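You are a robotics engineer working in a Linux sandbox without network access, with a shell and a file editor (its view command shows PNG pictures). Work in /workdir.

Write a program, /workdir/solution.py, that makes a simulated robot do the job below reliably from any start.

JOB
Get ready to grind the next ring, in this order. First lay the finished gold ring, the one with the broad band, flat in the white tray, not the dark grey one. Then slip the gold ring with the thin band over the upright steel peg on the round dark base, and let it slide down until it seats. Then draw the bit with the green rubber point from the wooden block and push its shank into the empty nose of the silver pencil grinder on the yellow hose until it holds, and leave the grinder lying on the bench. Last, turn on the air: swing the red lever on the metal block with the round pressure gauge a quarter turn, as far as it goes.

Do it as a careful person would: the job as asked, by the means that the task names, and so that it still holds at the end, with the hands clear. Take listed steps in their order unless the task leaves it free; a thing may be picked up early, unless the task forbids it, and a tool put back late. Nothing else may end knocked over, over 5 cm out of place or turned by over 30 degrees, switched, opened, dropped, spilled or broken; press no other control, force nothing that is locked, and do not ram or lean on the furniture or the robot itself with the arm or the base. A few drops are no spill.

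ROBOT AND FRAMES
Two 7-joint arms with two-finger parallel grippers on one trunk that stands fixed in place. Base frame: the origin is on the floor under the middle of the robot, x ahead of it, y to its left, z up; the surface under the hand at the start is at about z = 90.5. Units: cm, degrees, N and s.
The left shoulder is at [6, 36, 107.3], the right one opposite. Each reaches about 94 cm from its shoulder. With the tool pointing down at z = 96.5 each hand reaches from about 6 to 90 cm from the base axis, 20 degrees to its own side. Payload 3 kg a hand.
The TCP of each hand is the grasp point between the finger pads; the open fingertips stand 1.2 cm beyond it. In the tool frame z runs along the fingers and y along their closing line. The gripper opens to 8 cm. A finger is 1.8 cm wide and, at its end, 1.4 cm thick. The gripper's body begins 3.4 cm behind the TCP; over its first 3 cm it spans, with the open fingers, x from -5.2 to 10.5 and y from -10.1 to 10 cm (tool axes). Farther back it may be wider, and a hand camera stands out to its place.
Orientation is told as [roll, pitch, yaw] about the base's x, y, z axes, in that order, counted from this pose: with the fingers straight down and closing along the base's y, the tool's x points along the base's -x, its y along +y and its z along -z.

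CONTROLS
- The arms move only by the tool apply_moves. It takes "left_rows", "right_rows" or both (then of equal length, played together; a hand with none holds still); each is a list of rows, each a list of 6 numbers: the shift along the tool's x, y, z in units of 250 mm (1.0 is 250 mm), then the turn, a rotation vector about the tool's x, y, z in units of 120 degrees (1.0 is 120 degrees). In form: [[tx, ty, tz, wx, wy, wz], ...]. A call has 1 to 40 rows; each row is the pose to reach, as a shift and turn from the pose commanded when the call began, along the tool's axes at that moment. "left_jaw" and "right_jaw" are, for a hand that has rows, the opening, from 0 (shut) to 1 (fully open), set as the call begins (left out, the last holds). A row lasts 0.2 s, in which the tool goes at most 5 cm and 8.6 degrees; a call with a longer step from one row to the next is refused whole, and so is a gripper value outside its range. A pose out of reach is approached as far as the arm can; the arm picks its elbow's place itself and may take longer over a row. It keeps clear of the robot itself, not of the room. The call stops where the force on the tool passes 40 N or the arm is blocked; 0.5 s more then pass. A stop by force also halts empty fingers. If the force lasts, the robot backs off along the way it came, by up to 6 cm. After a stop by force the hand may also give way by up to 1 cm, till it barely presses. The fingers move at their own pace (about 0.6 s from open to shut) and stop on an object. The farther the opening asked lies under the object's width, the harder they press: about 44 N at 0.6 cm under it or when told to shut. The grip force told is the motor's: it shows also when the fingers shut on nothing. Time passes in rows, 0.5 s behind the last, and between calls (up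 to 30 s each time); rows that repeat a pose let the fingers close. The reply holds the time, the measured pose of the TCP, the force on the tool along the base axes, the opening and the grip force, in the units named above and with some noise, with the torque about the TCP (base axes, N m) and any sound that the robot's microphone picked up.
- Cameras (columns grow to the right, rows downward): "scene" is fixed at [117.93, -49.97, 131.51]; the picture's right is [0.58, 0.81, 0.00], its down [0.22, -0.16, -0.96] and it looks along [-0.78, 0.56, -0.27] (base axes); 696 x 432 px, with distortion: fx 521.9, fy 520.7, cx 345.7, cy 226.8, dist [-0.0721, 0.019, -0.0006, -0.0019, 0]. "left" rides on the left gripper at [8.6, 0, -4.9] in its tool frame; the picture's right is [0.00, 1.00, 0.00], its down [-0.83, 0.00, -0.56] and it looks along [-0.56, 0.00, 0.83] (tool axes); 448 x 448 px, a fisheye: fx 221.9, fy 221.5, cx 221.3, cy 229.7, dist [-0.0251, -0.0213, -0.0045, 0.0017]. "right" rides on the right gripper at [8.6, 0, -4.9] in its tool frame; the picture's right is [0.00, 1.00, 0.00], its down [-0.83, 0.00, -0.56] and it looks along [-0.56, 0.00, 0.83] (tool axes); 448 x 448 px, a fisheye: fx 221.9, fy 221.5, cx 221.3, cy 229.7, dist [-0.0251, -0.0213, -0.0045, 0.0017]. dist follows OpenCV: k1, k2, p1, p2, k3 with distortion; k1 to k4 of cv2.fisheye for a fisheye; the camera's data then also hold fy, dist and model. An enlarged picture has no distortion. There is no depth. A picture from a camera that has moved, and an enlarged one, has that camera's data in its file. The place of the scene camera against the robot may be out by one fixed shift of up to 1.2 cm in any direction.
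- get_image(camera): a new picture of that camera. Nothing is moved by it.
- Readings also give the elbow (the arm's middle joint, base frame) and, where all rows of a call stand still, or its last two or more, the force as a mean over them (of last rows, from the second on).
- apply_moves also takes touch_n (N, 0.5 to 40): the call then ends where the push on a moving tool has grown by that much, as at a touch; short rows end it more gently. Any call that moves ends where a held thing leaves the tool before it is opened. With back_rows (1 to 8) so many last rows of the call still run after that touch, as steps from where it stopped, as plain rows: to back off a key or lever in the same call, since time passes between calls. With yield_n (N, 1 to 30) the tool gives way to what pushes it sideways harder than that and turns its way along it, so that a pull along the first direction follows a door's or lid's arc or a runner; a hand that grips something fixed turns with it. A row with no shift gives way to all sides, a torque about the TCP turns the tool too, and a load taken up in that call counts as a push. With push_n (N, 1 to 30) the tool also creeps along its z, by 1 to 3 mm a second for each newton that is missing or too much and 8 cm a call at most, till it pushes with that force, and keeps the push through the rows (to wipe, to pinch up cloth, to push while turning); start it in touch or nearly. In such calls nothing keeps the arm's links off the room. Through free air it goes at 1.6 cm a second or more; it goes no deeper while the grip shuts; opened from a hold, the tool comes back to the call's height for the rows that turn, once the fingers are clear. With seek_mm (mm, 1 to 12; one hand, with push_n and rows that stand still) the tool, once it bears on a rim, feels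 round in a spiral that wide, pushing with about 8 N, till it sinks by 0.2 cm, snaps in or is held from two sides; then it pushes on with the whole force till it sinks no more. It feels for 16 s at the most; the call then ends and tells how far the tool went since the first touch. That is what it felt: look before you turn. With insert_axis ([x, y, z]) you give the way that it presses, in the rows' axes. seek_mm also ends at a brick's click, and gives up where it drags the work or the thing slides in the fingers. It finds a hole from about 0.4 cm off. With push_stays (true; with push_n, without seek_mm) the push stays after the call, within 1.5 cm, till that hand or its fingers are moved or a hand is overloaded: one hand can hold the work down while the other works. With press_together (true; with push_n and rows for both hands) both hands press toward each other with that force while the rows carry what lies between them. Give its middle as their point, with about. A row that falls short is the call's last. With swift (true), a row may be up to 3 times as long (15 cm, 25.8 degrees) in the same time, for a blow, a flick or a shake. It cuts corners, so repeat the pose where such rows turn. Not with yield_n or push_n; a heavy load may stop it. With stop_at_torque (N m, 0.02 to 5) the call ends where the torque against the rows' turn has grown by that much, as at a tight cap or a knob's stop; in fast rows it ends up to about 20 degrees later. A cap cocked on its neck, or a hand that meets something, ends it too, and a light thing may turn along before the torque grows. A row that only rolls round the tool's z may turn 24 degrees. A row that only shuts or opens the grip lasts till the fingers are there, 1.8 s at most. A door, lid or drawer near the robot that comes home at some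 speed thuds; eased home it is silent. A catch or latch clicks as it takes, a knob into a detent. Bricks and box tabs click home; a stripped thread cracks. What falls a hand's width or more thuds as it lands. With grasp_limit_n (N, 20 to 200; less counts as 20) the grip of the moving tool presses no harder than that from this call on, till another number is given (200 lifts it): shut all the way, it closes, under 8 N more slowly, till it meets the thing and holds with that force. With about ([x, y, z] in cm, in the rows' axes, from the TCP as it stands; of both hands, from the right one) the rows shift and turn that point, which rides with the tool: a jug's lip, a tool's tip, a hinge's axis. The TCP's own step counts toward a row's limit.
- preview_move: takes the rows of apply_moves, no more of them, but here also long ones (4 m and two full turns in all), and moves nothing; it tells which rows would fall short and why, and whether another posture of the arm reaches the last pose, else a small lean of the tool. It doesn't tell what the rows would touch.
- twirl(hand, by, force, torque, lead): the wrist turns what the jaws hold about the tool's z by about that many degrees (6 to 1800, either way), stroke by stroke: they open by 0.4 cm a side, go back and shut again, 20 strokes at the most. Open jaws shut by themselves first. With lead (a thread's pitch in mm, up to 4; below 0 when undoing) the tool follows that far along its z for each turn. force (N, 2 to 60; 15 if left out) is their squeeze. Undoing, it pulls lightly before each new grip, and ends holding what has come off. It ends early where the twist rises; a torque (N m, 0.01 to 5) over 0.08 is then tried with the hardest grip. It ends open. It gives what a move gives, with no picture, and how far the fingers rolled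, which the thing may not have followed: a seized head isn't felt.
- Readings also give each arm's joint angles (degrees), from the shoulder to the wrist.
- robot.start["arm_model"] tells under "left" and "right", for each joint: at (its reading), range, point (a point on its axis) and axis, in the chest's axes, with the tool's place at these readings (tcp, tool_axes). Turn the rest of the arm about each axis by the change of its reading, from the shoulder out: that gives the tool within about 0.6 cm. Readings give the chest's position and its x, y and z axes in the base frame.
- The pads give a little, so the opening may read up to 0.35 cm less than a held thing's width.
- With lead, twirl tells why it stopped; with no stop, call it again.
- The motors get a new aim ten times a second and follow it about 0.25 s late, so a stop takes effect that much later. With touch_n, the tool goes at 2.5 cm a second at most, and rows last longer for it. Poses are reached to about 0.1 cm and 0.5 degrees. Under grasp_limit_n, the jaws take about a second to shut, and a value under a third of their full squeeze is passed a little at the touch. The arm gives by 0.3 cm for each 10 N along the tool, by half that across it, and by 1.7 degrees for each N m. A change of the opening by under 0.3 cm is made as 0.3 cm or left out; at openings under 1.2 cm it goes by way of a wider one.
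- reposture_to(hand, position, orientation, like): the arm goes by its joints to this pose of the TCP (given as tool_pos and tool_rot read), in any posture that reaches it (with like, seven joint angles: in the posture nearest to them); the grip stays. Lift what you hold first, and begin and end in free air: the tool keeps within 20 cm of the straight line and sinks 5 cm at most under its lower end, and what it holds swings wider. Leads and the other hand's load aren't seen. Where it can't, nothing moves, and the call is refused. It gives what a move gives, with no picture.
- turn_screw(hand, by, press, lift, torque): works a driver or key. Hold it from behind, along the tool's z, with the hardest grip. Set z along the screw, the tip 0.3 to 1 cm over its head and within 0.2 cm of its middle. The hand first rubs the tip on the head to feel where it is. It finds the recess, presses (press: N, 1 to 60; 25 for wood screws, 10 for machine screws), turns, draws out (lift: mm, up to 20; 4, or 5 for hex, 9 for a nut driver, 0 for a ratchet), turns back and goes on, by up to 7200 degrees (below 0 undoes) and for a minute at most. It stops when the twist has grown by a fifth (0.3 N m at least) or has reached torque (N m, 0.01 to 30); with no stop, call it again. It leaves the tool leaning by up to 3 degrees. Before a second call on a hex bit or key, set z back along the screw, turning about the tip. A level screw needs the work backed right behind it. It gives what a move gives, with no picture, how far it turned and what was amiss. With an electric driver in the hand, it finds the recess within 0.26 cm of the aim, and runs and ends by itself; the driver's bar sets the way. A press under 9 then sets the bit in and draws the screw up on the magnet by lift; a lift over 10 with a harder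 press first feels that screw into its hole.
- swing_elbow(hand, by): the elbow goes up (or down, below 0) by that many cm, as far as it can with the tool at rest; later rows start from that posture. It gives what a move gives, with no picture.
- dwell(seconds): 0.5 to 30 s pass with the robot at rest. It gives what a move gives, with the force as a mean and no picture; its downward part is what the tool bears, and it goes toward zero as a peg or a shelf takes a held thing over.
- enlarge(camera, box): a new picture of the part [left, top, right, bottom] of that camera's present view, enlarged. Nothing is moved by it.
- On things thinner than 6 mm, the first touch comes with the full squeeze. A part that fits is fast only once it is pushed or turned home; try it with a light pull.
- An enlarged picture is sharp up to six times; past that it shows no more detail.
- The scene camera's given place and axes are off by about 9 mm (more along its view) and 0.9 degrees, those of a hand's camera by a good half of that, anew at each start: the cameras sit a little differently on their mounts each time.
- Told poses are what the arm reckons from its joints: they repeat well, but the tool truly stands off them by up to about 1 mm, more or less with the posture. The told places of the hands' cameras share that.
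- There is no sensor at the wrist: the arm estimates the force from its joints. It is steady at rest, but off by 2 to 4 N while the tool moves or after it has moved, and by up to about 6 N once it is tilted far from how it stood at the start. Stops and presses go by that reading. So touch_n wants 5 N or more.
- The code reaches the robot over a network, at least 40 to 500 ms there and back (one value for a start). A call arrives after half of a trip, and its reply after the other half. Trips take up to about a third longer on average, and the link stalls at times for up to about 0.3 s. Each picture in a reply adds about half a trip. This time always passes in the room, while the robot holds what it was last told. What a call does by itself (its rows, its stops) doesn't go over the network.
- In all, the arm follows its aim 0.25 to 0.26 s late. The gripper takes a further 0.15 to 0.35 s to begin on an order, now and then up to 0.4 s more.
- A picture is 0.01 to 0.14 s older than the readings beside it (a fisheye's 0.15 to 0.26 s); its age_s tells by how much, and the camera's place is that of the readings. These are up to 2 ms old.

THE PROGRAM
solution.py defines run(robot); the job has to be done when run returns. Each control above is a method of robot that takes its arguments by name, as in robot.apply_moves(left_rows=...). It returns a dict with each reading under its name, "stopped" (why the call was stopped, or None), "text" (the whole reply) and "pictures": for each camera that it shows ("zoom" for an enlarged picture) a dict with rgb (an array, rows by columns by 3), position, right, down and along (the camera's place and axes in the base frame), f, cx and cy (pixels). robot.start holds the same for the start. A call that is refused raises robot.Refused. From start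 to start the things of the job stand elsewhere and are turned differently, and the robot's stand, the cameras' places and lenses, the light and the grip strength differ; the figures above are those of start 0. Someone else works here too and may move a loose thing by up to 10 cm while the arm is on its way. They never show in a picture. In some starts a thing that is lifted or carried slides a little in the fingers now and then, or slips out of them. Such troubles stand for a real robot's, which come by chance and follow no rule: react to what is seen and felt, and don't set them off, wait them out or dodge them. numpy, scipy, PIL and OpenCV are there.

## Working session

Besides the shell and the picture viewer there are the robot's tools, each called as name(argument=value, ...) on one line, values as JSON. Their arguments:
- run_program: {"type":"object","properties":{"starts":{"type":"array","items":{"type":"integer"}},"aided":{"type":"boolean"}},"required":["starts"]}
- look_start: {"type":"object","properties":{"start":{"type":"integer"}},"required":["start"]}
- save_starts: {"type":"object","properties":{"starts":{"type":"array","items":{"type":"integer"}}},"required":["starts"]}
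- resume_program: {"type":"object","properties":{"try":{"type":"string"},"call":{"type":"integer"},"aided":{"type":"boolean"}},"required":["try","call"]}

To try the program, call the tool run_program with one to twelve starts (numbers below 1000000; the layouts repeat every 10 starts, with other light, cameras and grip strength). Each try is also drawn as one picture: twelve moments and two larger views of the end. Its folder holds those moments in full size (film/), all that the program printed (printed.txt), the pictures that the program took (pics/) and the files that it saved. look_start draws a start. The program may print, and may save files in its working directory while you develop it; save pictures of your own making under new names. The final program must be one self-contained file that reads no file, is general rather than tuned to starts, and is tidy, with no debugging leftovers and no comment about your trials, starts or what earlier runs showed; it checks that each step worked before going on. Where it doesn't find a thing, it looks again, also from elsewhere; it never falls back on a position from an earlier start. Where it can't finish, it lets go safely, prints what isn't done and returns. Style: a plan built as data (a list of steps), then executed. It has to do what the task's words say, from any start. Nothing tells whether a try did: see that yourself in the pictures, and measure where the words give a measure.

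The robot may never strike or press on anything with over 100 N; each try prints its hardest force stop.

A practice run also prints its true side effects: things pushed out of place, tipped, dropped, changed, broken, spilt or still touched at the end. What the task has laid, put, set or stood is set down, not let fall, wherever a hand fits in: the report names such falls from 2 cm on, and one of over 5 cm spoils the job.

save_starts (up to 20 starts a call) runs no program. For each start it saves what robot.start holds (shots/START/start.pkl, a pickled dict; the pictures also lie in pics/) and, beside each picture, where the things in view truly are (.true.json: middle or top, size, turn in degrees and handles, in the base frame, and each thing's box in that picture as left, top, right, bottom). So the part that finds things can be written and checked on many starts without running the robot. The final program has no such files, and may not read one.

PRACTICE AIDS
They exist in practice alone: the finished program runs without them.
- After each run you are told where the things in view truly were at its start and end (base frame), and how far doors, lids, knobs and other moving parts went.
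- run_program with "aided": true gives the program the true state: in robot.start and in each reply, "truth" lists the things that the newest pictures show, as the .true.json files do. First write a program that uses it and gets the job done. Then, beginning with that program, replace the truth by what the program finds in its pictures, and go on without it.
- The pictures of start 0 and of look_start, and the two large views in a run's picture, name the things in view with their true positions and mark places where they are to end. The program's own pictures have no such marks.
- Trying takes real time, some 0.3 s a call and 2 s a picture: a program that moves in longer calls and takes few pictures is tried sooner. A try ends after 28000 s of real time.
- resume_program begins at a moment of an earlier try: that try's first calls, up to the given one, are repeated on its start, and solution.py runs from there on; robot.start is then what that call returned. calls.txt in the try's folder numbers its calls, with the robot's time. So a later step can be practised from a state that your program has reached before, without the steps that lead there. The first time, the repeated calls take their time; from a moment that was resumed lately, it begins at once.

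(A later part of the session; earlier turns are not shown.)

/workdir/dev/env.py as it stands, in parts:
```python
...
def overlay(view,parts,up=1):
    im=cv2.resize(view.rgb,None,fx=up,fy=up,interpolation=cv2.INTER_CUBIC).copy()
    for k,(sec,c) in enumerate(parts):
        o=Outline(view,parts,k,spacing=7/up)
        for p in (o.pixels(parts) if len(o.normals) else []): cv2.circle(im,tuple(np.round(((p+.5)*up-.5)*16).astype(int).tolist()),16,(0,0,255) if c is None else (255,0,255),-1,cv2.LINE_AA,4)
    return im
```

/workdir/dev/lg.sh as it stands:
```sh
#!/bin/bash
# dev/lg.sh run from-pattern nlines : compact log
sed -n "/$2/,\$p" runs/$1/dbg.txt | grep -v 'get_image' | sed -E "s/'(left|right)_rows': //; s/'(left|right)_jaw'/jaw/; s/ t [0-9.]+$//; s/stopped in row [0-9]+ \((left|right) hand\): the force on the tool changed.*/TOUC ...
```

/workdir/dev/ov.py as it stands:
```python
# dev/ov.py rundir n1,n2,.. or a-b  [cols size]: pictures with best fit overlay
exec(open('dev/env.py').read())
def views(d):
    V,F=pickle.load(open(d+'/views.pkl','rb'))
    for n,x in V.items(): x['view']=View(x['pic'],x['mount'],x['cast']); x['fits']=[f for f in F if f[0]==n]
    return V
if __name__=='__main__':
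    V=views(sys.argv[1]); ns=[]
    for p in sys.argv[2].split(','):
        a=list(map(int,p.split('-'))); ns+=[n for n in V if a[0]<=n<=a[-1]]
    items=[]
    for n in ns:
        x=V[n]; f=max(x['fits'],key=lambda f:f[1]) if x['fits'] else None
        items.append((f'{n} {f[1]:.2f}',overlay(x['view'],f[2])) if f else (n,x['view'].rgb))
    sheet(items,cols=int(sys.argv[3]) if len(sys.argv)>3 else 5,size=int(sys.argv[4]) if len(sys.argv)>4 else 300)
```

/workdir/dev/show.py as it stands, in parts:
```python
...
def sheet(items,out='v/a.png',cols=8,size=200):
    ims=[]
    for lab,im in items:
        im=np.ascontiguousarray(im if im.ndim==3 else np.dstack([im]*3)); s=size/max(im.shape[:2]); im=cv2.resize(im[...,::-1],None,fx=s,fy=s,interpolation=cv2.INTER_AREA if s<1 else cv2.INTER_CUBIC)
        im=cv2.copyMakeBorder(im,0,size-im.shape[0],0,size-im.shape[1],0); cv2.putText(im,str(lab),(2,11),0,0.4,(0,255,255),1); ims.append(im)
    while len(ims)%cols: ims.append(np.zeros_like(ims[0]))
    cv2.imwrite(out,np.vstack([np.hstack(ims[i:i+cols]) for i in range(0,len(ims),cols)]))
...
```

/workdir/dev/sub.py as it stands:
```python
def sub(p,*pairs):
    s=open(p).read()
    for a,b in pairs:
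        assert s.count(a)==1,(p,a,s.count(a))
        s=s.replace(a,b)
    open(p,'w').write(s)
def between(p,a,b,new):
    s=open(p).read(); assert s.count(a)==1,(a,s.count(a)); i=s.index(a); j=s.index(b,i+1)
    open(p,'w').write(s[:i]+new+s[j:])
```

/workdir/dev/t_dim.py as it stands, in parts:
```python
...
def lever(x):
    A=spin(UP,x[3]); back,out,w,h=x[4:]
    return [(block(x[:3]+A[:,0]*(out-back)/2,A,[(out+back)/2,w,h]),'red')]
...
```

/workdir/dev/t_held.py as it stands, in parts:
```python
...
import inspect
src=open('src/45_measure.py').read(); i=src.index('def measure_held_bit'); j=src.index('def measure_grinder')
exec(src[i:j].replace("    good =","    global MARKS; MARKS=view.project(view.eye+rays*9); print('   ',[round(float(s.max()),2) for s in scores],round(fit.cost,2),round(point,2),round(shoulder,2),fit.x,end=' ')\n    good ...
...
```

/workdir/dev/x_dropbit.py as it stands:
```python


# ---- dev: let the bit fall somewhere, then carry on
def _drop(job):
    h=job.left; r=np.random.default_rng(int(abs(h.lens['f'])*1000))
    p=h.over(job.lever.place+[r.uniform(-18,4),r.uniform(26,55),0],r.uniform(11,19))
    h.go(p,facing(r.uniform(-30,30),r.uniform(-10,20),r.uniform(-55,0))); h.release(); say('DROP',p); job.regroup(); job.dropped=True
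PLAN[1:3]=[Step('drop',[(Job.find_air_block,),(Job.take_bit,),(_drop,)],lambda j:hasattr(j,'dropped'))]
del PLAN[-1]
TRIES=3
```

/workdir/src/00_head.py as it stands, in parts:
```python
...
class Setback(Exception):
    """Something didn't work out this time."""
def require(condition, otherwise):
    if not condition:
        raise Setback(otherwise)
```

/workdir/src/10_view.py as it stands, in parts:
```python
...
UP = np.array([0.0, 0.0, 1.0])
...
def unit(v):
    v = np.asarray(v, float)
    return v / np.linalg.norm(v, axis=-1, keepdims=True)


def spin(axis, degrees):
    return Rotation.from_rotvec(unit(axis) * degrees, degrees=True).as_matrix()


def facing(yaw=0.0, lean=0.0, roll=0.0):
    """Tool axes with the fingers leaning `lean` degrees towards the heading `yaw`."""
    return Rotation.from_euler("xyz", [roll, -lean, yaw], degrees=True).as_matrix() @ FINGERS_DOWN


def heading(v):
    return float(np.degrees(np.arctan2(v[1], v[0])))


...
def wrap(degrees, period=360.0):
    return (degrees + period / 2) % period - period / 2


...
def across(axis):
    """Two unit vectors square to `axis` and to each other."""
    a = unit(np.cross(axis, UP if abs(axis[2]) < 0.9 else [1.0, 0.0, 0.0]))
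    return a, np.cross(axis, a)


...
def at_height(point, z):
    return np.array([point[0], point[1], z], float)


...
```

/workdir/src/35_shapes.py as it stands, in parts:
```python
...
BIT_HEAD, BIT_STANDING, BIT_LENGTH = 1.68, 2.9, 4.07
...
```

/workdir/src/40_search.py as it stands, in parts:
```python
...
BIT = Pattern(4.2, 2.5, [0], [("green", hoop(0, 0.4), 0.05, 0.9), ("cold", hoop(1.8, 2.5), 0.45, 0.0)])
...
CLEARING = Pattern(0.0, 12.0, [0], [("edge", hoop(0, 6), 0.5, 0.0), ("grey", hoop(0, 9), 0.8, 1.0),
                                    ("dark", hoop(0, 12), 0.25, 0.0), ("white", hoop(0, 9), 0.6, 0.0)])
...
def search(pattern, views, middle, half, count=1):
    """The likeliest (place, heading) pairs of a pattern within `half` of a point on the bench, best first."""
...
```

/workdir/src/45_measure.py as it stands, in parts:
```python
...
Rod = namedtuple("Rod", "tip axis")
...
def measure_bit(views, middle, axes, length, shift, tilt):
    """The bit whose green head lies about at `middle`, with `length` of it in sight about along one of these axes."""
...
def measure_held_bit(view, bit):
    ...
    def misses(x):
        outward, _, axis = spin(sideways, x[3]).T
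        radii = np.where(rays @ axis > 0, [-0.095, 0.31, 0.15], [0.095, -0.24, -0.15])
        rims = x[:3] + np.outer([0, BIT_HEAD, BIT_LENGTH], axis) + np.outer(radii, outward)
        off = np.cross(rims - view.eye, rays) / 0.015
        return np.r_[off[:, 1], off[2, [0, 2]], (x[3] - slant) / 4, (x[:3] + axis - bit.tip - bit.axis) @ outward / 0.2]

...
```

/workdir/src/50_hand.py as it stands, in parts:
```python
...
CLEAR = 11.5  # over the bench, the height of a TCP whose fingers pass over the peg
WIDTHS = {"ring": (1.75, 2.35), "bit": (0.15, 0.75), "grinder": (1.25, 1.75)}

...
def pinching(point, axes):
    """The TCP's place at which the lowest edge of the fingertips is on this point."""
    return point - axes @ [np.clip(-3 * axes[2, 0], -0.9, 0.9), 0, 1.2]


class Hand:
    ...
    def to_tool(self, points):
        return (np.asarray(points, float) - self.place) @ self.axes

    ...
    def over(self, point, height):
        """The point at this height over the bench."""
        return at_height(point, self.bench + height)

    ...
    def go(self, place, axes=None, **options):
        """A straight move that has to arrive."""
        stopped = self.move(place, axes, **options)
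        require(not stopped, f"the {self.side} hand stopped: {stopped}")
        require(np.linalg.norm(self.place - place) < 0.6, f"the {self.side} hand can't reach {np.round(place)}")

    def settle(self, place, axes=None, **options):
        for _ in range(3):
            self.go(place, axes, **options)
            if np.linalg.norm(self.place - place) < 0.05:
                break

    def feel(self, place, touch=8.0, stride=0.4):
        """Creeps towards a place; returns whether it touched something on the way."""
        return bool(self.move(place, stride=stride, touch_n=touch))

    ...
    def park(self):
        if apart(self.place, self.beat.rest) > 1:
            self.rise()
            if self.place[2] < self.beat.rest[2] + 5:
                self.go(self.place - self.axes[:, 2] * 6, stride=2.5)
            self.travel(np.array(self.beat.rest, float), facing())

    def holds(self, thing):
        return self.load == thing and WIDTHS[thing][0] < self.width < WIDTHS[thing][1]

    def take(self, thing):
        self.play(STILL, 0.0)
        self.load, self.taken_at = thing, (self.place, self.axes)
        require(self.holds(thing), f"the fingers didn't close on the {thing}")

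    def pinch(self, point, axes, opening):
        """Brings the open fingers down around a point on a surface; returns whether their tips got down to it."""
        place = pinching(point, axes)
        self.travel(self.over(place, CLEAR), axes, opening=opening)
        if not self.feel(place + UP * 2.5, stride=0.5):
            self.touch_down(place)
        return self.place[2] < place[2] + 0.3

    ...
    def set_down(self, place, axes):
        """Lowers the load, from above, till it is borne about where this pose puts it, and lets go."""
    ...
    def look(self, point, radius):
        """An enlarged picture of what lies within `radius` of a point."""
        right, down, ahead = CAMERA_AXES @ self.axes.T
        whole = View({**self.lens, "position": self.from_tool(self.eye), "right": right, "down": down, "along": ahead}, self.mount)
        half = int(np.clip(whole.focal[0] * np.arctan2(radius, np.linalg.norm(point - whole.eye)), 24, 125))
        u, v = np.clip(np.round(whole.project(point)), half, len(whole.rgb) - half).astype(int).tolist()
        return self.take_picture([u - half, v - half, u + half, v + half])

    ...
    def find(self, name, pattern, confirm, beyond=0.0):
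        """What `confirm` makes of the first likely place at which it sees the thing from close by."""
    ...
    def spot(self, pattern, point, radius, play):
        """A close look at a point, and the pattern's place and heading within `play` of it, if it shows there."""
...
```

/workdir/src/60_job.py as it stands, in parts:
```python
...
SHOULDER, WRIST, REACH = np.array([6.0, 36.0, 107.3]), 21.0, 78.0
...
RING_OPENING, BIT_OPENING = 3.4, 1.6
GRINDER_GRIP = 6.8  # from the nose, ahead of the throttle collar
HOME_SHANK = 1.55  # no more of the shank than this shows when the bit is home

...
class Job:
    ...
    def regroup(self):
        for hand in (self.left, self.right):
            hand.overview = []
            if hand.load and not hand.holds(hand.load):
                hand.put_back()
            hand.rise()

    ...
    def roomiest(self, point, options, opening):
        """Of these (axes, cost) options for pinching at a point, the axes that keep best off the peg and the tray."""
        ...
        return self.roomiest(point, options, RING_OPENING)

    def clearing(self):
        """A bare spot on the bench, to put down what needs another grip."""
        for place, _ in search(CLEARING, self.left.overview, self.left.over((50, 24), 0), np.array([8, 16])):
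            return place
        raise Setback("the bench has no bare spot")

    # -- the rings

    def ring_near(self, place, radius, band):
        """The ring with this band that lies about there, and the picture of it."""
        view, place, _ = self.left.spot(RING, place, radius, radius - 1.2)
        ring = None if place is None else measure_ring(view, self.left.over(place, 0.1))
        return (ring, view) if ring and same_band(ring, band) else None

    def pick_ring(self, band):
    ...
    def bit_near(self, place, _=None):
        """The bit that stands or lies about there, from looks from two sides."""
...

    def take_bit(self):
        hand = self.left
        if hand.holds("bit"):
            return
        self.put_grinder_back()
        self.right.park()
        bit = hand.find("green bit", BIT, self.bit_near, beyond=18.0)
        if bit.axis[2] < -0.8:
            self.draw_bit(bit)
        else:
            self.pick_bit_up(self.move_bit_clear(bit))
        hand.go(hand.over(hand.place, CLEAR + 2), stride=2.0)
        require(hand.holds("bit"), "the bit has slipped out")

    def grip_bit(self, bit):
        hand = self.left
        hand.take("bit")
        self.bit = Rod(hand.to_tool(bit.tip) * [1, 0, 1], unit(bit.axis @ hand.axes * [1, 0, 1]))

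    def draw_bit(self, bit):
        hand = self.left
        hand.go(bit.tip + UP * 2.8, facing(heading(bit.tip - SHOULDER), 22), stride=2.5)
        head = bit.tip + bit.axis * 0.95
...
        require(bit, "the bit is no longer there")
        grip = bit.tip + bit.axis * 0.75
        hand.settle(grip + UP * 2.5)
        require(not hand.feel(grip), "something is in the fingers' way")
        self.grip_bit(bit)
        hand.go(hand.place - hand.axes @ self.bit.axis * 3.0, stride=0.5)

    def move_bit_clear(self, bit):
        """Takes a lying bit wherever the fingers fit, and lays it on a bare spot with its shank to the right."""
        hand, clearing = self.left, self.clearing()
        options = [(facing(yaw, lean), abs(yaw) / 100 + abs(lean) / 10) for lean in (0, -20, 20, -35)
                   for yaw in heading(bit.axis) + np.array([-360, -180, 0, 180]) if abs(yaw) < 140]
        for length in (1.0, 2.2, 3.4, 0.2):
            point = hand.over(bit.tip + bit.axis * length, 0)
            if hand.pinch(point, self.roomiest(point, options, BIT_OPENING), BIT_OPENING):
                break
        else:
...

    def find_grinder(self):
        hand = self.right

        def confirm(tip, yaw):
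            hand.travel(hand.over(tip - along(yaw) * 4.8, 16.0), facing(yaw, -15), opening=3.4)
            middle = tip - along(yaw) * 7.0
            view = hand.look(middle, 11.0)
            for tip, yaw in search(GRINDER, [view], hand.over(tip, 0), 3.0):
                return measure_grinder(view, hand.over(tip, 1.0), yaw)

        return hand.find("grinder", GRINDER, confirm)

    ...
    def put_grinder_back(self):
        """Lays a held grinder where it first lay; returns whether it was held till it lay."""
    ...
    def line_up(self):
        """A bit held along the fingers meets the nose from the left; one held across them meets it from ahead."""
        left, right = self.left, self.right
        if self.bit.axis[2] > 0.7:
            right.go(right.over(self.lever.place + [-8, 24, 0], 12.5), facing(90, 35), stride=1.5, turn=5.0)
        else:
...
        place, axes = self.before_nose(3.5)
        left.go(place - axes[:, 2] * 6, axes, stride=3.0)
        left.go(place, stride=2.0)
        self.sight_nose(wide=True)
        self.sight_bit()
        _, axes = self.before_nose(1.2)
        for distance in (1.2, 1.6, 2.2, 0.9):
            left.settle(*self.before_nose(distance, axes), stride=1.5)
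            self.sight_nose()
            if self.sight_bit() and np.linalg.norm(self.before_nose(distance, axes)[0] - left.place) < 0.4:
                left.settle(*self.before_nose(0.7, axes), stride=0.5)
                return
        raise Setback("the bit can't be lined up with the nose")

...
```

run_program(starts=[41,42], aided=true)

```text
start 41: the program ran to its end; ended at 296 s after 170 calls; force stops 0; side effects: rubber bit tipped; picture: runs/018_start41/film.png
truly, at the start (base frame, cm): broad cast ring middle [33.7, 30.2, 90.8], turned 93.0 degrees; white ring tray top [41.9, 50.5, 90.8], turned -162.0 degrees; rough ring middle [42.9, 15.4, 90.7], turned -112.0 degrees; steel ring peg top [38.4, 5.8, 94.4], turned -19.0 degrees; pencil air grinder middle [57.5, -0.2, 91.5], turned 80.0 degrees; red air cock middle [64.0, -23.7, 96.7], turned to 0.0 degrees (shut 0.0, open 90.0); cotton polishing mop middle [66.0, -40.5, 102.0], turned to 0.0 degrees (shut 0.0, open 360.0); yellow grinder hose middle [66.3, -11.8, 91.8]; knurled throttle collar middle [55.2, -0.1, 91.4], turned to 0.0 degrees (shut 0.0, open 90.0); wooden ring stick middle [61.8, 36.0, 91.6], turned 94.0 degrees; blue blow gun hose middle [71.8, 0.2, 91.0]; red rouge bar middle [70.0, 29.0, 91.6], turned 100.0 degrees; blow gun trigger middle [62.2, 8.7, 91.4], turned to -0.0 degrees (shut 0.0, open 14.0); blue blow gun middle [64.6, 11.5, 91.4], turned 90.0 degrees
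truly, at the end (base frame, cm): broad cast ring middle [33.7, 30.2, 90.8], turned 93.0 degrees; white ring tray top [41.9, 50.5, 90.8], turned -162.0 degrees; rough ring middle [42.9, 15.4, 90.7], turned -112.0 degrees; steel ring peg top [38.4, 5.8, 94.4], turned -19.0 degrees; pencil air grinder middle [57.5, -0.3, 91.5], turned 80.0 degrees; red air cock middle [64.0, -23.7, 96.7], turned to 0.0 degrees (shut 0.0, open 90.0); wooden ring stick middle [61.8, 36.0, 91.6], turned 94.0 degrees; red rouge bar middle [70.0, 29.0, 91.6], turned 100.0 degrees; white ring tray middle [41.9, 50.5, 91.3], turned -162.0 degrees; green rubber point middle [62.6, 13.1, 90.8], turned 155.0 degrees; yellow polishing cloth middle [70.2, 50.3, 90.6], its own corners [[79.0, 41.8, 90.6], [78.6, 58.6, 90.7], [61.9, 58.4, 90.8], [62.2, 41.7, 90.6]], 100% lying open; white felt bob middle [76.0, 20.1, 93.5], turned 90.0 degrees; cotton polishing mop middle [66.0, -40.5, 102.0], turned to 0.0 degrees (shut 0.0, open 360.0); vice jaw middle [33.2, -52.0, 97.5], slid to -0.0 (shut 0.0, open 8.0); blow gun trigger middle [62.5, 8.6, 91.4], turned to -0.0 degrees (shut 0.0, open 14.0); blue blow gun middle [64.9, 11.4, 91.4], turned 89.0 degrees
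truly, parts that move: red air cock turns from 0 (shut) to 90 (open) degrees: 0 at the start, 0 to 0 on the way, 0 at the end; cotton polishing mop turns from 0 (shut) to 360 (open) degrees: 0 at the start, 0 to 0 on the way, 0 at the end; knurled throttle collar turns from 0 (shut) to 90 (open) degrees: 0 at the start, 0 to 0 on the way, 0 at the end; blow gun trigger turns from 0 (shut) to 14 (open) degrees: -0 at the start, -0 to -0 on the way, -0 at the end; vice jaw slides from 0 (shut) to 80 (open) mm: -0 at the start, -0 to -0 on the way, -0 at the end; vice screw bar turns from 0 (shut) to 200 (open) degrees: -0 at the start, -0 to -0 on the way, -0 at the end; press ram slides from 0 (shut) to 42 (open) mm: 0 at the start, 0 to 0 on the way, 0 at the end; bench scale tare button slides from 0 (shut) to 2 (open) mm: -0 at the start, -0 to -0 on the way, -0 at the end
Setback while trying to push the green bit into the grinder's nose: the fingers don't get down beside the bit
Setback while trying to push the green bit into the grinder's nose: the fingers don't get down beside the bit
Setback while trying to push the green bit into the grinder's nose: the fingers don't get down beside the bit
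Not done: push the green bit into the grinder's nose; leave the grinder lying on the bench

start 42: the program ran to its end; ended at 288 s after 194 calls; force stops 0; side effects: rubber bit tipped; picture: runs/018_start42/film.png
truly, at the start (base frame, cm): broad cast ring middle [57.4, 31.3, 90.8], turned 157.0 degrees; white ring tray top [53.0, 48.7, 90.8], turned -6.0 degrees; rough ring middle [52.5, 29.1, 90.7], turned 154.0 degrees; steel ring peg top [46.7, 4.6, 94.4], turned 23.0 degrees; pencil air grinder middle [67.5, -5.2, 91.5], turned 80.0 degrees; red air cock middle [74.0, -28.8, 96.7], turned to 0.0 degrees (shut 0.0, open 90.0); wooden ring stick middle [71.8, 31.0, 91.6], turned 94.0 degrees; knurled throttle collar middle [65.2, -5.1, 91.4], turned to 0.0 degrees (shut 0.0, open 90.0); yellow grinder hose middle [76.2, -16.8, 91.8]; white ring tray middle [53.0, 48.7, 91.3], turned -6.0 degrees; red rouge bar middle [80.0, 24.0, 91.6], turned 100.0 degrees; steel ring peg middle [46.7, 4.6, 94.7], turned 23.0 degrees; blow gun trigger middle [72.2, 3.7, 91.4], turned to -0.0 degrees (shut 0.0, open 14.0); cotton polishing mop middle [76.0, -45.6, 102.0], turned to 0.0 degrees (shut 0.0, open 360.0); blue blow gun middle [74.6, 6.5, 91.4], turned 90.0 degrees; blue blow gun hose middle [81.8, -4.8, 91.0]
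truly, at the end (base frame, cm): broad cast ring middle [57.4, 31.3, 90.8], turned 157.0 degrees; white ring tray top [53.0, 48.7, 90.8], turned -6.0 degrees; rough ring middle [52.5, 29.1, 90.7], turned 154.0 degrees; steel ring peg top [46.7, 4.6, 94.4], turned 23.0 degrees; pencil air grinder middle [67.5, -5.2, 91.5], turned 78.0 degrees; red air cock middle [74.0, -28.8, 96.7], turned to 0.0 degrees (shut 0.0, open 90.0); white ring tray middle [53.0, 48.7, 91.3], turned -6.0 degrees; wooden ring stick middle [71.8, 31.0, 91.6], turned 94.0 degrees; green rubber point middle [57.9, 14.1, 90.8], turned 0.0 degrees; steel ring peg middle [46.7, 4.6, 94.7], turned 23.0 degrees; red rouge bar middle [80.0, 24.0, 91.6], turned 100.0 degrees; vice jaw middle [43.2, -57.0, 97.5], slid to -0.0 (shut 0.0, open 8.0); yellow polishing cloth middle [80.2, 45.2, 90.6], its own corners [[89.0, 36.8, 90.6], [88.6, 53.5, 90.7], [71.9, 53.3, 90.8], [72.2, 36.7, 90.6]], 100% lying open; vice screw bar middle [35.7, -57.0, 95.1], turned to -0.0 degrees (shut 0.0, open 200.0); blow gun trigger middle [72.2, 3.7, 91.4], turned to -0.0 degrees (shut 0.0, open 14.0); cotton polishing mop middle [76.0, -45.6, 102.0], turned to 0.0 degrees (shut 0.0, open 360.0)
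truly, parts that move: red air cock turns from 0 (shut) to 90 (open) degrees: 0 at the start, 0 to 0 on the way, 0 at the end; knurled throttle collar turns from 0 (shut) to 90 (open) degrees: 0 at the start, 0 to 0.1 on the way, 0 at the end; blow gun trigger turns from 0 (shut) to 14 (open) degrees: -0 at the start, -0 to -0 on the way, -0 at the end; cotton polishing mop turns from 0 (shut) to 360 (open) degrees: 0 at the start, 0 to 0 on the way, 0 at the end; vice jaw slides from 0 (shut) to 80 (open) mm: -0 at the start, -0 to -0 on the way, -0 at the end; vice screw bar turns from 0 (shut) to 200 (open) degrees: -0 at the start, -0 to -0 on the way, -0 at the end; press ram slides from 0 (shut) to 42 (open) mm: 0 at the start, 0 to 0 on the way, 0 at the end; bench scale tare button slides from 0 (shut) to 2 (open) mm: -0 at the start, -0 to -0 on the way, -0 at the end
Setback while trying to push the green bit into the grinder's nose: the bit can't be lined up with the nose
Setback while trying to push the green bit into the grinder's nose: the bit can't be lined up with the nose
Setback while trying to push the green bit into the grinder's nose: the bit can't be lined up with the nose
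Not done: push the green bit into the grinder's nose; leave the grinder lying on the bench
```

```bash
cd /workdir && dev/lg.sh 018_start41 'measure_bit (.6' 16 | grep -v search; dev/lg.sh 018_start42 "'left_jaw': 0.2}" 62 | grep -v 'search\|enlarge' | tail -38; python3 - <<'E'
exec(open('dev/ov.py').read().split("if __name__")[0])
A=views('runs/018_start41'); B=views('runs/018_start42')
def it(V,n):
    x=V[n]; f=max(x['fits'],key=lambda f:f[1]) if x['fits'] else None
    return (f'{n} {f[1]:.2f}',overlay(x['view'],f[2])) if f else (n,x['view'].rgb)
a=[n for n in A if n>76 and A[n]['fits']][:2]; b=[n for n in B if n>110 and B[n]['side']=='left' and B[n]['width']<0.8][:4]
sheet([it(A,n) for n in a]+[it(B,n) for n in b],cols=6,size=300)
E
```

```text
 q..    measure_bit ([61.61 11.31 90.81] [0.41 0.91 0.01])
85 L {9, jaw: 0.2} [62.0, 12.28, 101.96] [0.1, 0.0, 65.7] F[-0.7, -0.1, -0.9] w1.61  
86 L {'touch_n': 8.0, 17} [62.03, 12.16, 94.24] [0.1, 0.0, 65.6] F[0.3, 1.3, 0.7] w1.61  
87 L {'touch_n': 8.0, 6} [62.07, 12.15, 93.56] [0.1, 0.0, 65.7] F[1.3, 1.8, 1.1] w1.61 TOUCH
88 L {6} [62.01, 12.23, 101.98] [0.1, 0.0, 65.7] F[1.8, -1.2, -1.5] w1.61  
89 L {2, jaw: 0.2} [62.54, 13.33, 101.98] [0.1, 0.0, 65.7] F[0.4, -2.0, -0.6] w1.61  
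90 L {'touch_n': 8.0, 17} [62.51, 13.23, 94.19] [0.1, 0.0, 65.6] F[0.7, -0.2, 0.2] w1.61  
91 L {'touch_n': 8.0, 6} [62.52, 13.22, 93.53] [0.1, 0.0, 65.7] F[-0.6, -1.4, 0.7] w1.61 TOUCH
92 L {6} [62.57, 13.29, 102.0] [0.1, 0.0, 65.7] F[1.7, -2.1, -2.1] w1.61  
    green_spot [57.89 15.27 90.92]
 q..    measure_bit ([57.9  16.23 90.9 ] [ 0.01 -1.   -0.01])
101 L {12, jaw: 0.2} [57.88, 15.33, 101.89] [0.1, 0.3, 90.6] F[0.3, -1.3, 2.0] w1.6  
102 L {'touch_n': 8.0, 17} [58.0, 15.29, 94.15] [0.1, 0.3, 90.5] F[-0.4, -0.7, 0.8] w1.6  
103 L {'touch_n': 8.0, 6} [57.91, 15.37, 92.31] [0.1, 0.3, 90.5] F[-0.3, -1.2, 0.2] w1.6  
104 L {'touch_n': 5.0, 14} [57.95, 15.35, 91.75] [0.1, 0.3, 90.6] F[1.1, -1.1, 1.2] w1.6 TOUCH
105 L {3, jaw: 0.0} [57.91, 15.32, 91.75] [0.1, 0.3, 90.6] F[1.2, -1.1, -0.4] w0.48  
      T green rubber point [57.9, 14.1, 90.9] 90
106 L {8} [57.83, 15.34, 103.87] [0.1, 0.3, 90.6] F[1.4, -1.4, 0.7] w0.48  
      T green rubber point [57.9, 14.2, 103.1] 90
107 L {4} [57.84, 15.36, 109.92] [0.1, 0.3, 90.6] F[-1.0, -0.8, 0.0] w0.48  
      T green rubber point [57.9, 14.2, 109.1] 90
108 L {14} [52.03, 34.08, 112.01] [0.0, -0.1, 0.2] F[0.0, -1.1, -0.2] w0.48  
      T green rubber point [50.9, 34.0, 111.2] 89
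109 R {8} [53.98, -6.0, 114.05] [0.1, 4.7, -0.2] F[1.1, 1.0, -0.2] w8.0  
      T green rubber point [50.9, 34.0, 111.1] 89
111 R {5} [66.05, -10.02, 113.92] [0.1, -7.7, 0.0] F[0.9, 1.1, -1.2] w8.0  
113 R {5, jaw: 0.42} [70.16, -5.76, 106.46] [-0.2, 14.9, -2.9] F[1.5, 1.3, -0.3] w3.38  
      T green rubber point [50.9, 34.1, 111.2] 89
      T green rubber point [50.9, 34.1, 111.1] 89
 q0.89    measure_grinder ([75.18 -5.55 91.39] [ 1.   -0.04  0.01])
115 R {5} [68.32, -5.21, 95.48] [0.1, 0.3, -2.3] F[1.3, 0.4, -0.4] w3.38  
      T green rubber point [50.9, 34.0, 111.1] 89
116 R {'touch_n': 8.0, 9} [68.44, -5.3, 92.38] [0.1, 0.2, -2.3] F[0.3, -0.2, -0.3] w3.38  
      T green rubber point [50.9, 34.0, 111.2] 89
117 R {'touch_n': 5.0, 14} [68.43, -5.29, 91.77] [0.1, 0.2, -2.4] F[0.8, -0.1, 0.1] w3.38 TOUCH
118 R {2} [68.44, -5.3, 91.87] [0.1, 0.2, -2.3] F[0.7, 0.4, 0.2] w3.38  
119 R {3, jaw: 0.0} [68.45, -5.3, 91.86] [0.1, 0.2, -2.4] F[0.8, 0.8, 0.3] w1.47  
      T pencil air grinder [67.5, -5.3, 91.5] 88
      T green rubber point [50.9, 34.0, 111.1] 89
120 R {5} [68.4, -5.32, 97.85] [0.1, 0.2, -2.4] F[1.0, 0.8, -1.6] w1.47  
      T pencil air grinder [67.5, -5.3, 97.4] 88
121 R {13} [62.9, -0.97, 106.45] [57.9, -0.3, 0.2] F[3.4, -0.6, -2.3] w1.47  
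      T pencil air grinder [62.0, -0.7, 106.3] 89
      T green rubber point [50.9, 34.0, 111.2] 89
122 L {14} [76.3, 4.99, 110.27] [-55.2, -1.0, -0.7] F[1.9, 0.6, -0.9] w0.48  
      T pencil air grinder [62.0, -0.6, 106.3] 89
      T green rubber point [75.1, 4.3, 109.8] 89
```

View /workdir/v/a.png

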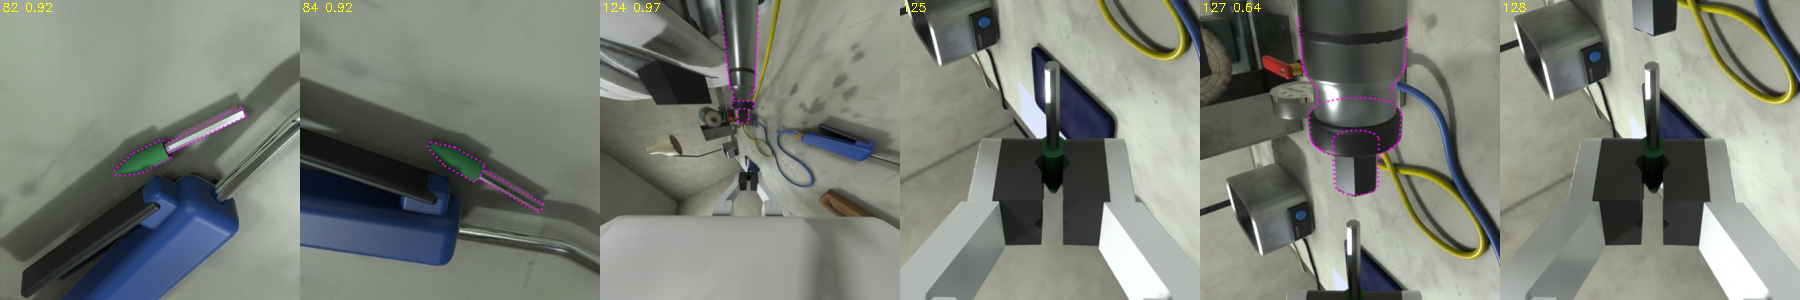

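```bash
cd /workdir && python3 - <<'E'
exec(open('dev/sub.py').read())
J='src/60_job.py'; M='src/45_measure.py'; H='src/50_hand.py'
sub(M,('''        radii = np.where(rays @ axis > 0, [-0.095, 0.31, 0.15], [0.095, -0.24, -0.15])
''','''        radii = [-0.095, 0.31, 0.15] * np.sign(rays @ axis)
'''),(', (x[:3] + axis - bit.tip - bit.axis) @ outward / 0.2]',']'))
sub(H,('''"bit": (0.15, 0.75), "grinder": (1.25, 1.75)}''','''"bit": (0.35, 0.75), "grinder": (1.25, 1.75), "fallen thing": (0.1, 4.3)}'''))
between(J,'    def clearing','    # -- the rings','''    def move_clear(self, grips):
        """Takes a fallen thing by the first grip for which the fingers get down, lays it on a bare spot, and returns
        that spot. A grip is a point, the headings allowed for the hand, its opening, and its heading at the spot."""
        hand = self.left
        spots = search(CLEARING, hand.overview, hand.over((50, 24), 0), np.array([8, 16]))
        require(spots, "the bench has no bare spot")
        for point, yaws, opening, yaw_there in grips:
            options = [(facing(yaw, lean), abs(yaw) / 100 + abs(lean) / 10)
                       for yaw in wrap(yaws) if abs(yaw) < 140 for lean in (0, 20, -20, -40)]
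            axes = self.roomiest(point, options, opening)
            if hand.pinch(point, axes, opening):
                hand.take("fallen thing")
                axes = spin(UP, yaw_there - heading(-axes[:, 0])) @ axes
                require(hand.set_down(pinching(spots[0][0], axes), axes), "it has slipped out again")
                return spots[0][0]
        raise Setback("the fingers don't get down beside what has fallen")

''')
between(J,'    def take_bit','    def find_grinder','''    def take_bit(self):
        hand = self.left
        if hand.holds("bit"):
            return
        self.put_grinder_back()
        self.right.park()
        bit = hand.find("green bit", BIT, self.bit_near, beyond=18.0)
        if bit.axis[2] < -0.8:
            self.draw_bit(bit)
        else:
            self.pick_bit_up(bit)
        hand.go(hand.over(hand.place, CLEAR + 2), stride=2.0)
        require(hand.holds("bit"), "the bit has slipped out")

    def draw_bit(self, bit):
        hand = self.left
        hand.go(bit.tip + UP * 2.8, facing(heading(bit.tip - SHOULDER), 22), stride=2.5)
        head = bit.tip + bit.axis * 0.95
        bit = measure_bit([hand.look(head, 2.5)], head, [bit.axis], BIT_STANDING, shift=0.12, tilt=(0.02, 0.02))
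        require(bit, "the bit is no longer there")
        grip = bit.tip + bit.axis * 0.75
        hand.settle(grip + UP * 2.5)
        require(not hand.feel(grip), "something is in the fingers' way")
        hand.take("bit")
        self.bit = Rod(hand.to_tool(bit.tip) * [1, 0, 1], unit(bit.axis @ hand.axes * [1, 0, 1]))
        hand.go(hand.place - hand.axes @ self.bit.axis * 3.0, stride=0.5)

    def pick_bit_up(self, bit):
        """Moves a fallen bit clear, by its sides or its ends, then takes its head with the shank across the fingers."""
        hand, yaws = self.left, heading(bit.axis) + np.array([0, 180])

        def under(length, aside=0.0):
            point = bit.tip + bit.axis * length + across(bit.axis)[0] * aside
            return at_height(point, max(point[2] - 0.4, hand.bench))

        grips = [(under(length), yaws, BIT_OPENING, 90) for length in (1.0, 3.4, 2.2)]
        grips += [(under(BIT_LENGTH / 2, aside), yaws + 90, BIT_LENGTH + 0.8, 0) for aside in (0, 0.55, -0.55)]
        bit = self.bit_near(self.move_clear(grips))
        require(bit, "the bit has rolled away")
        reached = hand.pinch(hand.over(bit.tip + bit.axis * 0.9, 0), facing(heading(-bit.axis)), BIT_OPENING)
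        require(reached, "the fingers don't get down beside the bit")
        hand.take("bit")
        self.bit = CROSSWISE

''')
sub(J,('HOME_SHANK = 1.55','CROSSWISE = Rod(np.array([-0.9, 0.0, 0.87]), np.array([1.0, 0.0, 0.0]))  # a bit taken off the bench, in the tool\'s frame\nHOME_SHANK = 1.55'),
('''        require(hand.holds("bit"), "the bit has slipped out")
        view =''','''        require(hand.holds("bit"), "the bit has slipped out")
        if self.bit is CROSSWISE:
            return True
        view ='''),
('''        if self.bit.axis[2] > 0.7:
            right.go(right.over(self.lever.place + [-8, 24, 0], 12.5), facing(90, 35), stride=1.5, turn=5.0)
        else:
            right.go(right.over(self.lever.place + [-11, 26, 0], 16.0), facing(0, 0, 58), stride=1.5, turn=5.0)
''','''        if self.bit is CROSSWISE:
            right.go(right.over(self.lever.place + [-11, 26, 0], 16.0), facing(0, 0, 58), stride=1.5, turn=5.0)
        else:
            right.go(right.over(self.lever.place + [-8, 24, 0], 12.5), facing(90, 35), stride=1.5, turn=5.0)
'''),
('''            if hand.load and not hand.holds(hand.load):''','''            if hand.load == "fallen thing" or hand.load and not hand.holds(hand.load):'''))
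E
dev/build.sh dev/x_dropbit.py
```

```text
1477 solution.py
```

run_program(starts=[41,42], aided=true)

```text
start 41: the program ran to its end; ended at 166 s after 113 calls; force stops 3, the hardest at 40 N; side effects: rubber bit tipped; picture: runs/019_start41/film.png
truly, at the start (base frame, cm): broad cast ring middle [33.7, 30.2, 90.8], turned 93.0 degrees; white ring tray top [41.9, 50.5, 90.8], turned -162.0 degrees; rough ring middle [42.9, 15.4, 90.7], turned -112.0 degrees; steel ring peg top [38.4, 5.8, 94.4], turned -19.0 degrees; pencil air grinder middle [57.5, -0.2, 91.5], turned 80.0 degrees; red air cock middle [64.0, -23.7, 96.7], turned to 0.0 degrees (shut 0.0, open 90.0); cotton polishing mop middle [66.0, -40.5, 102.0], turned to 0.0 degrees (shut 0.0, open 360.0); yellow grinder hose middle [66.3, -11.8, 91.8]; knurled throttle collar middle [55.2, -0.1, 91.4], turned to 0.0 degrees (shut 0.0, open 90.0); wooden ring stick middle [61.8, 36.0, 91.6], turned 94.0 degrees; blue blow gun hose middle [71.8, 0.2, 91.0]; red rouge bar middle [70.0, 29.0, 91.6], turned 100.0 degrees; blow gun trigger middle [62.2, 8.7, 91.4], turned to -0.0 degrees (shut 0.0, open 14.0); blue blow gun middle [64.6, 11.5, 91.4], turned 90.0 degrees
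truly, at the end (base frame, cm): broad cast ring middle [33.7, 30.2, 90.8], turned 93.0 degrees; white ring tray top [41.9, 50.5, 90.8], turned -162.0 degrees; rough ring middle [42.9, 15.4, 90.7], turned -112.0 degrees; steel ring peg top [38.4, 5.8, 94.4], turned -19.0 degrees; pencil air grinder middle [57.5, -0.2, 91.5], turned 80.0 degrees; red air cock middle [64.0, -23.7, 96.7], turned to 0.0 degrees (shut 0.0, open 90.0); wooden ring stick middle [61.8, 36.0, 91.6], turned 94.0 degrees; red rouge bar middle [70.0, 29.0, 91.6], turned 100.0 degrees; white ring tray middle [41.9, 50.5, 91.3], turned -162.0 degrees; yellow polishing cloth middle [70.2, 50.3, 90.6], its own corners [[79.0, 41.8, 90.6], [78.6, 58.6, 90.7], [61.9, 58.4, 90.8], [62.2, 41.7, 90.6]], 100% lying open; white felt bob middle [76.0, 20.3, 93.5], turned 91.0 degrees; cotton polishing mop middle [66.0, -40.5, 102.0], turned to 0.0 degrees (shut 0.0, open 360.0); vice jaw middle [33.2, -52.0, 97.5], slid to -0.0 (shut 0.0, open 8.0); blow gun trigger middle [62.2, 8.7, 91.4], turned to -0.0 degrees (shut 0.0, open 14.0); blue blow gun middle [64.6, 11.5, 91.4], turned 90.0 degrees; wooden bit block middle [76.1, 17.2, 91.5], turned 91.0 degrees
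truly, parts that move: red air cock turns from 0 (shut) to 90 (open) degrees: 0 at the start, 0 to 0 on the way, 0 at the end; cotton polishing mop turns from 0 (shut) to 360 (open) degrees: 0 at the start, 0 to 0 on the way, 0 at the end; knurled throttle collar turns from 0 (shut) to 90 (open) degrees: 0 at the start, 0 to 0 on the way, 0 at the end; blow gun trigger turns from 0 (shut) to 14 (open) degrees: -0 at the start, -0 to -0 on the way, -0 at the end; vice jaw slides from 0 (shut) to 80 (open) mm: -0 at the start, -0 to -0 on the way, -0 at the end; vice screw bar turns from 0 (shut) to 200 (open) degrees: -0 at the start, -0 to -0 on the way, -0 at the end; press ram slides from 0 (shut) to 42 (open) mm: 0 at the start, 0 to 0 on the way, 0 at the end; bench scale tare button slides from 0 (shut) to 2 (open) mm: -0 at the start, -0 to -0 on the way, -0 at the end
Setback while trying to push the green bit into the grinder's nose: the left hand stopped: stopped in row 7 (left hand): the force on the tool passed its limit at 40 N (the readings are from after the stop); the commanded pose is now the measured one
Setback while trying to push the green bit into the grinder's nose: the left hand stopped: stopped in row 9 (left hand): the force on the tool passed its limit at 40 N (the readings are from after the stop); the commanded pose is now the measured one
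Setback while trying to push the green bit into the grinder's nose: the left hand stopped: stopped in row 7 (left hand): the force on the tool passed its limit at 40 N (the readings are from after the stop); the commanded pose is now the measured one
Not done: push the green bit into the grinder's nose; leave the grinder lying on the bench

start 42: the program ran to its end; ended at 383 s after 211 calls; force stops 0; side effects: none; picture: runs/019_start42/film.png
truly, at the start (base frame, cm): broad cast ring middle [57.4, 31.3, 90.8], turned 157.0 degrees; white ring tray top [53.0, 48.7, 90.8], turned -6.0 degrees; rough ring middle [52.5, 29.1, 90.7], turned 154.0 degrees; steel ring peg top [46.7, 4.6, 94.4], turned 23.0 degrees; pencil air grinder middle [67.5, -5.2, 91.5], turned 80.0 degrees; red air cock middle [74.0, -28.8, 96.7], turned to 0.0 degrees (shut 0.0, open 90.0); wooden ring stick middle [71.8, 31.0, 91.6], turned 94.0 degrees; knurled throttle collar middle [65.2, -5.1, 91.4], turned to 0.0 degrees (shut 0.0, open 90.0); yellow grinder hose middle [76.2, -16.8, 91.8]; white ring tray middle [53.0, 48.7, 91.3], turned -6.0 degrees; red rouge bar middle [80.0, 24.0, 91.6], turned 100.0 degrees; steel ring peg middle [46.7, 4.6, 94.7], turned 23.0 degrees; blow gun trigger middle [72.2, 3.7, 91.4], turned to -0.0 degrees (shut 0.0, open 14.0); cotton polishing mop middle [76.0, -45.6, 102.0], turned to 0.0 degrees (shut 0.0, open 360.0); blue blow gun middle [74.6, 6.5, 91.4], turned 90.0 degrees; blue blow gun hose middle [81.8, -4.8, 91.0]
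truly, at the end (base frame, cm): broad cast ring middle [57.4, 31.3, 90.8], turned 157.0 degrees; white ring tray top [53.0, 48.7, 90.8], turned -6.0 degrees; rough ring middle [52.5, 29.1, 90.7], turned 154.0 degrees; steel ring peg top [46.7, 4.6, 94.4], turned 23.0 degrees; pencil air grinder middle [67.7, -5.2, 91.4], turned 77.0 degrees; red air cock middle [74.0, -28.8, 96.7], turned to 0.0 degrees (shut 0.0, open 90.0); green rubber point middle [76.1, -6.2, 91.6], turned 86.0 degrees; knurled throttle collar middle [65.4, -5.0, 91.4], turned to 0.1 degrees (shut 0.0, open 90.0); blow gun trigger middle [72.7, 3.7, 91.4], turned to -0.0 degrees (shut 0.0, open 14.0); blue blow gun middle [75.3, 6.3, 91.4], turned 87.0 degrees; yellow grinder hose middle [76.2, -16.5, 91.7]; blue blow gun hose middle [81.8, -4.8, 91.0]; white ring tray middle [53.0, 48.7, 91.3], turned -6.0 degrees; wooden ring stick middle [71.8, 31.0, 91.6], turned 94.0 degrees; wooden bit block middle [86.2, 12.3, 91.5], turned 90.0 degrees; white felt bob middle [86.1, 15.1, 93.5], turned 92.0 degrees
truly, parts that move: red air cock turns from 0 (shut) to 90 (open) degrees: 0 at the start, 0 to 0 on the way, 0 at the end; knurled throttle collar turns from 0 (shut) to 90 (open) degrees: 0 at the start, 0 to 0.1 on the way, 0.1 at the end; blow gun trigger turns from 0 (shut) to 14 (open) degrees: -0 at the start, -0 to -0 on the way, -0 at the end; cotton polishing mop turns from 0 (shut) to 360 (open) degrees: 0 at the start, 0 to 0 on the way, 0 at the end; vice jaw slides from 0 (shut) to 80 (open) mm: -0 at the start, -0 to -0 on the way, -0 at the end; vice screw bar turns from 0 (shut) to 200 (open) degrees: -0 at the start, -0 to -0 on the way, -0 at the end; press ram slides from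 0 (shut) to 42 (open) mm: 0 at the start, 0 to 0 on the way, 0 at the end; bench scale tare button slides from 0 (shut) to 2 (open) mm: -0 at the start, -0 to -0 on the way, -0 at the end
Setback while trying to push the green bit into the grinder's nose: the fingers don't get down beside what has fallen
Setback while clearing the hands: the right hand can't reach [ 72.  -6. 112.]
Setback while clearing the hands: the right hand can't reach [ 72.  -6. 116.]
Setback while clearing the hands: the right hand can't reach [ 72.  -6. 116.]
All done.
```

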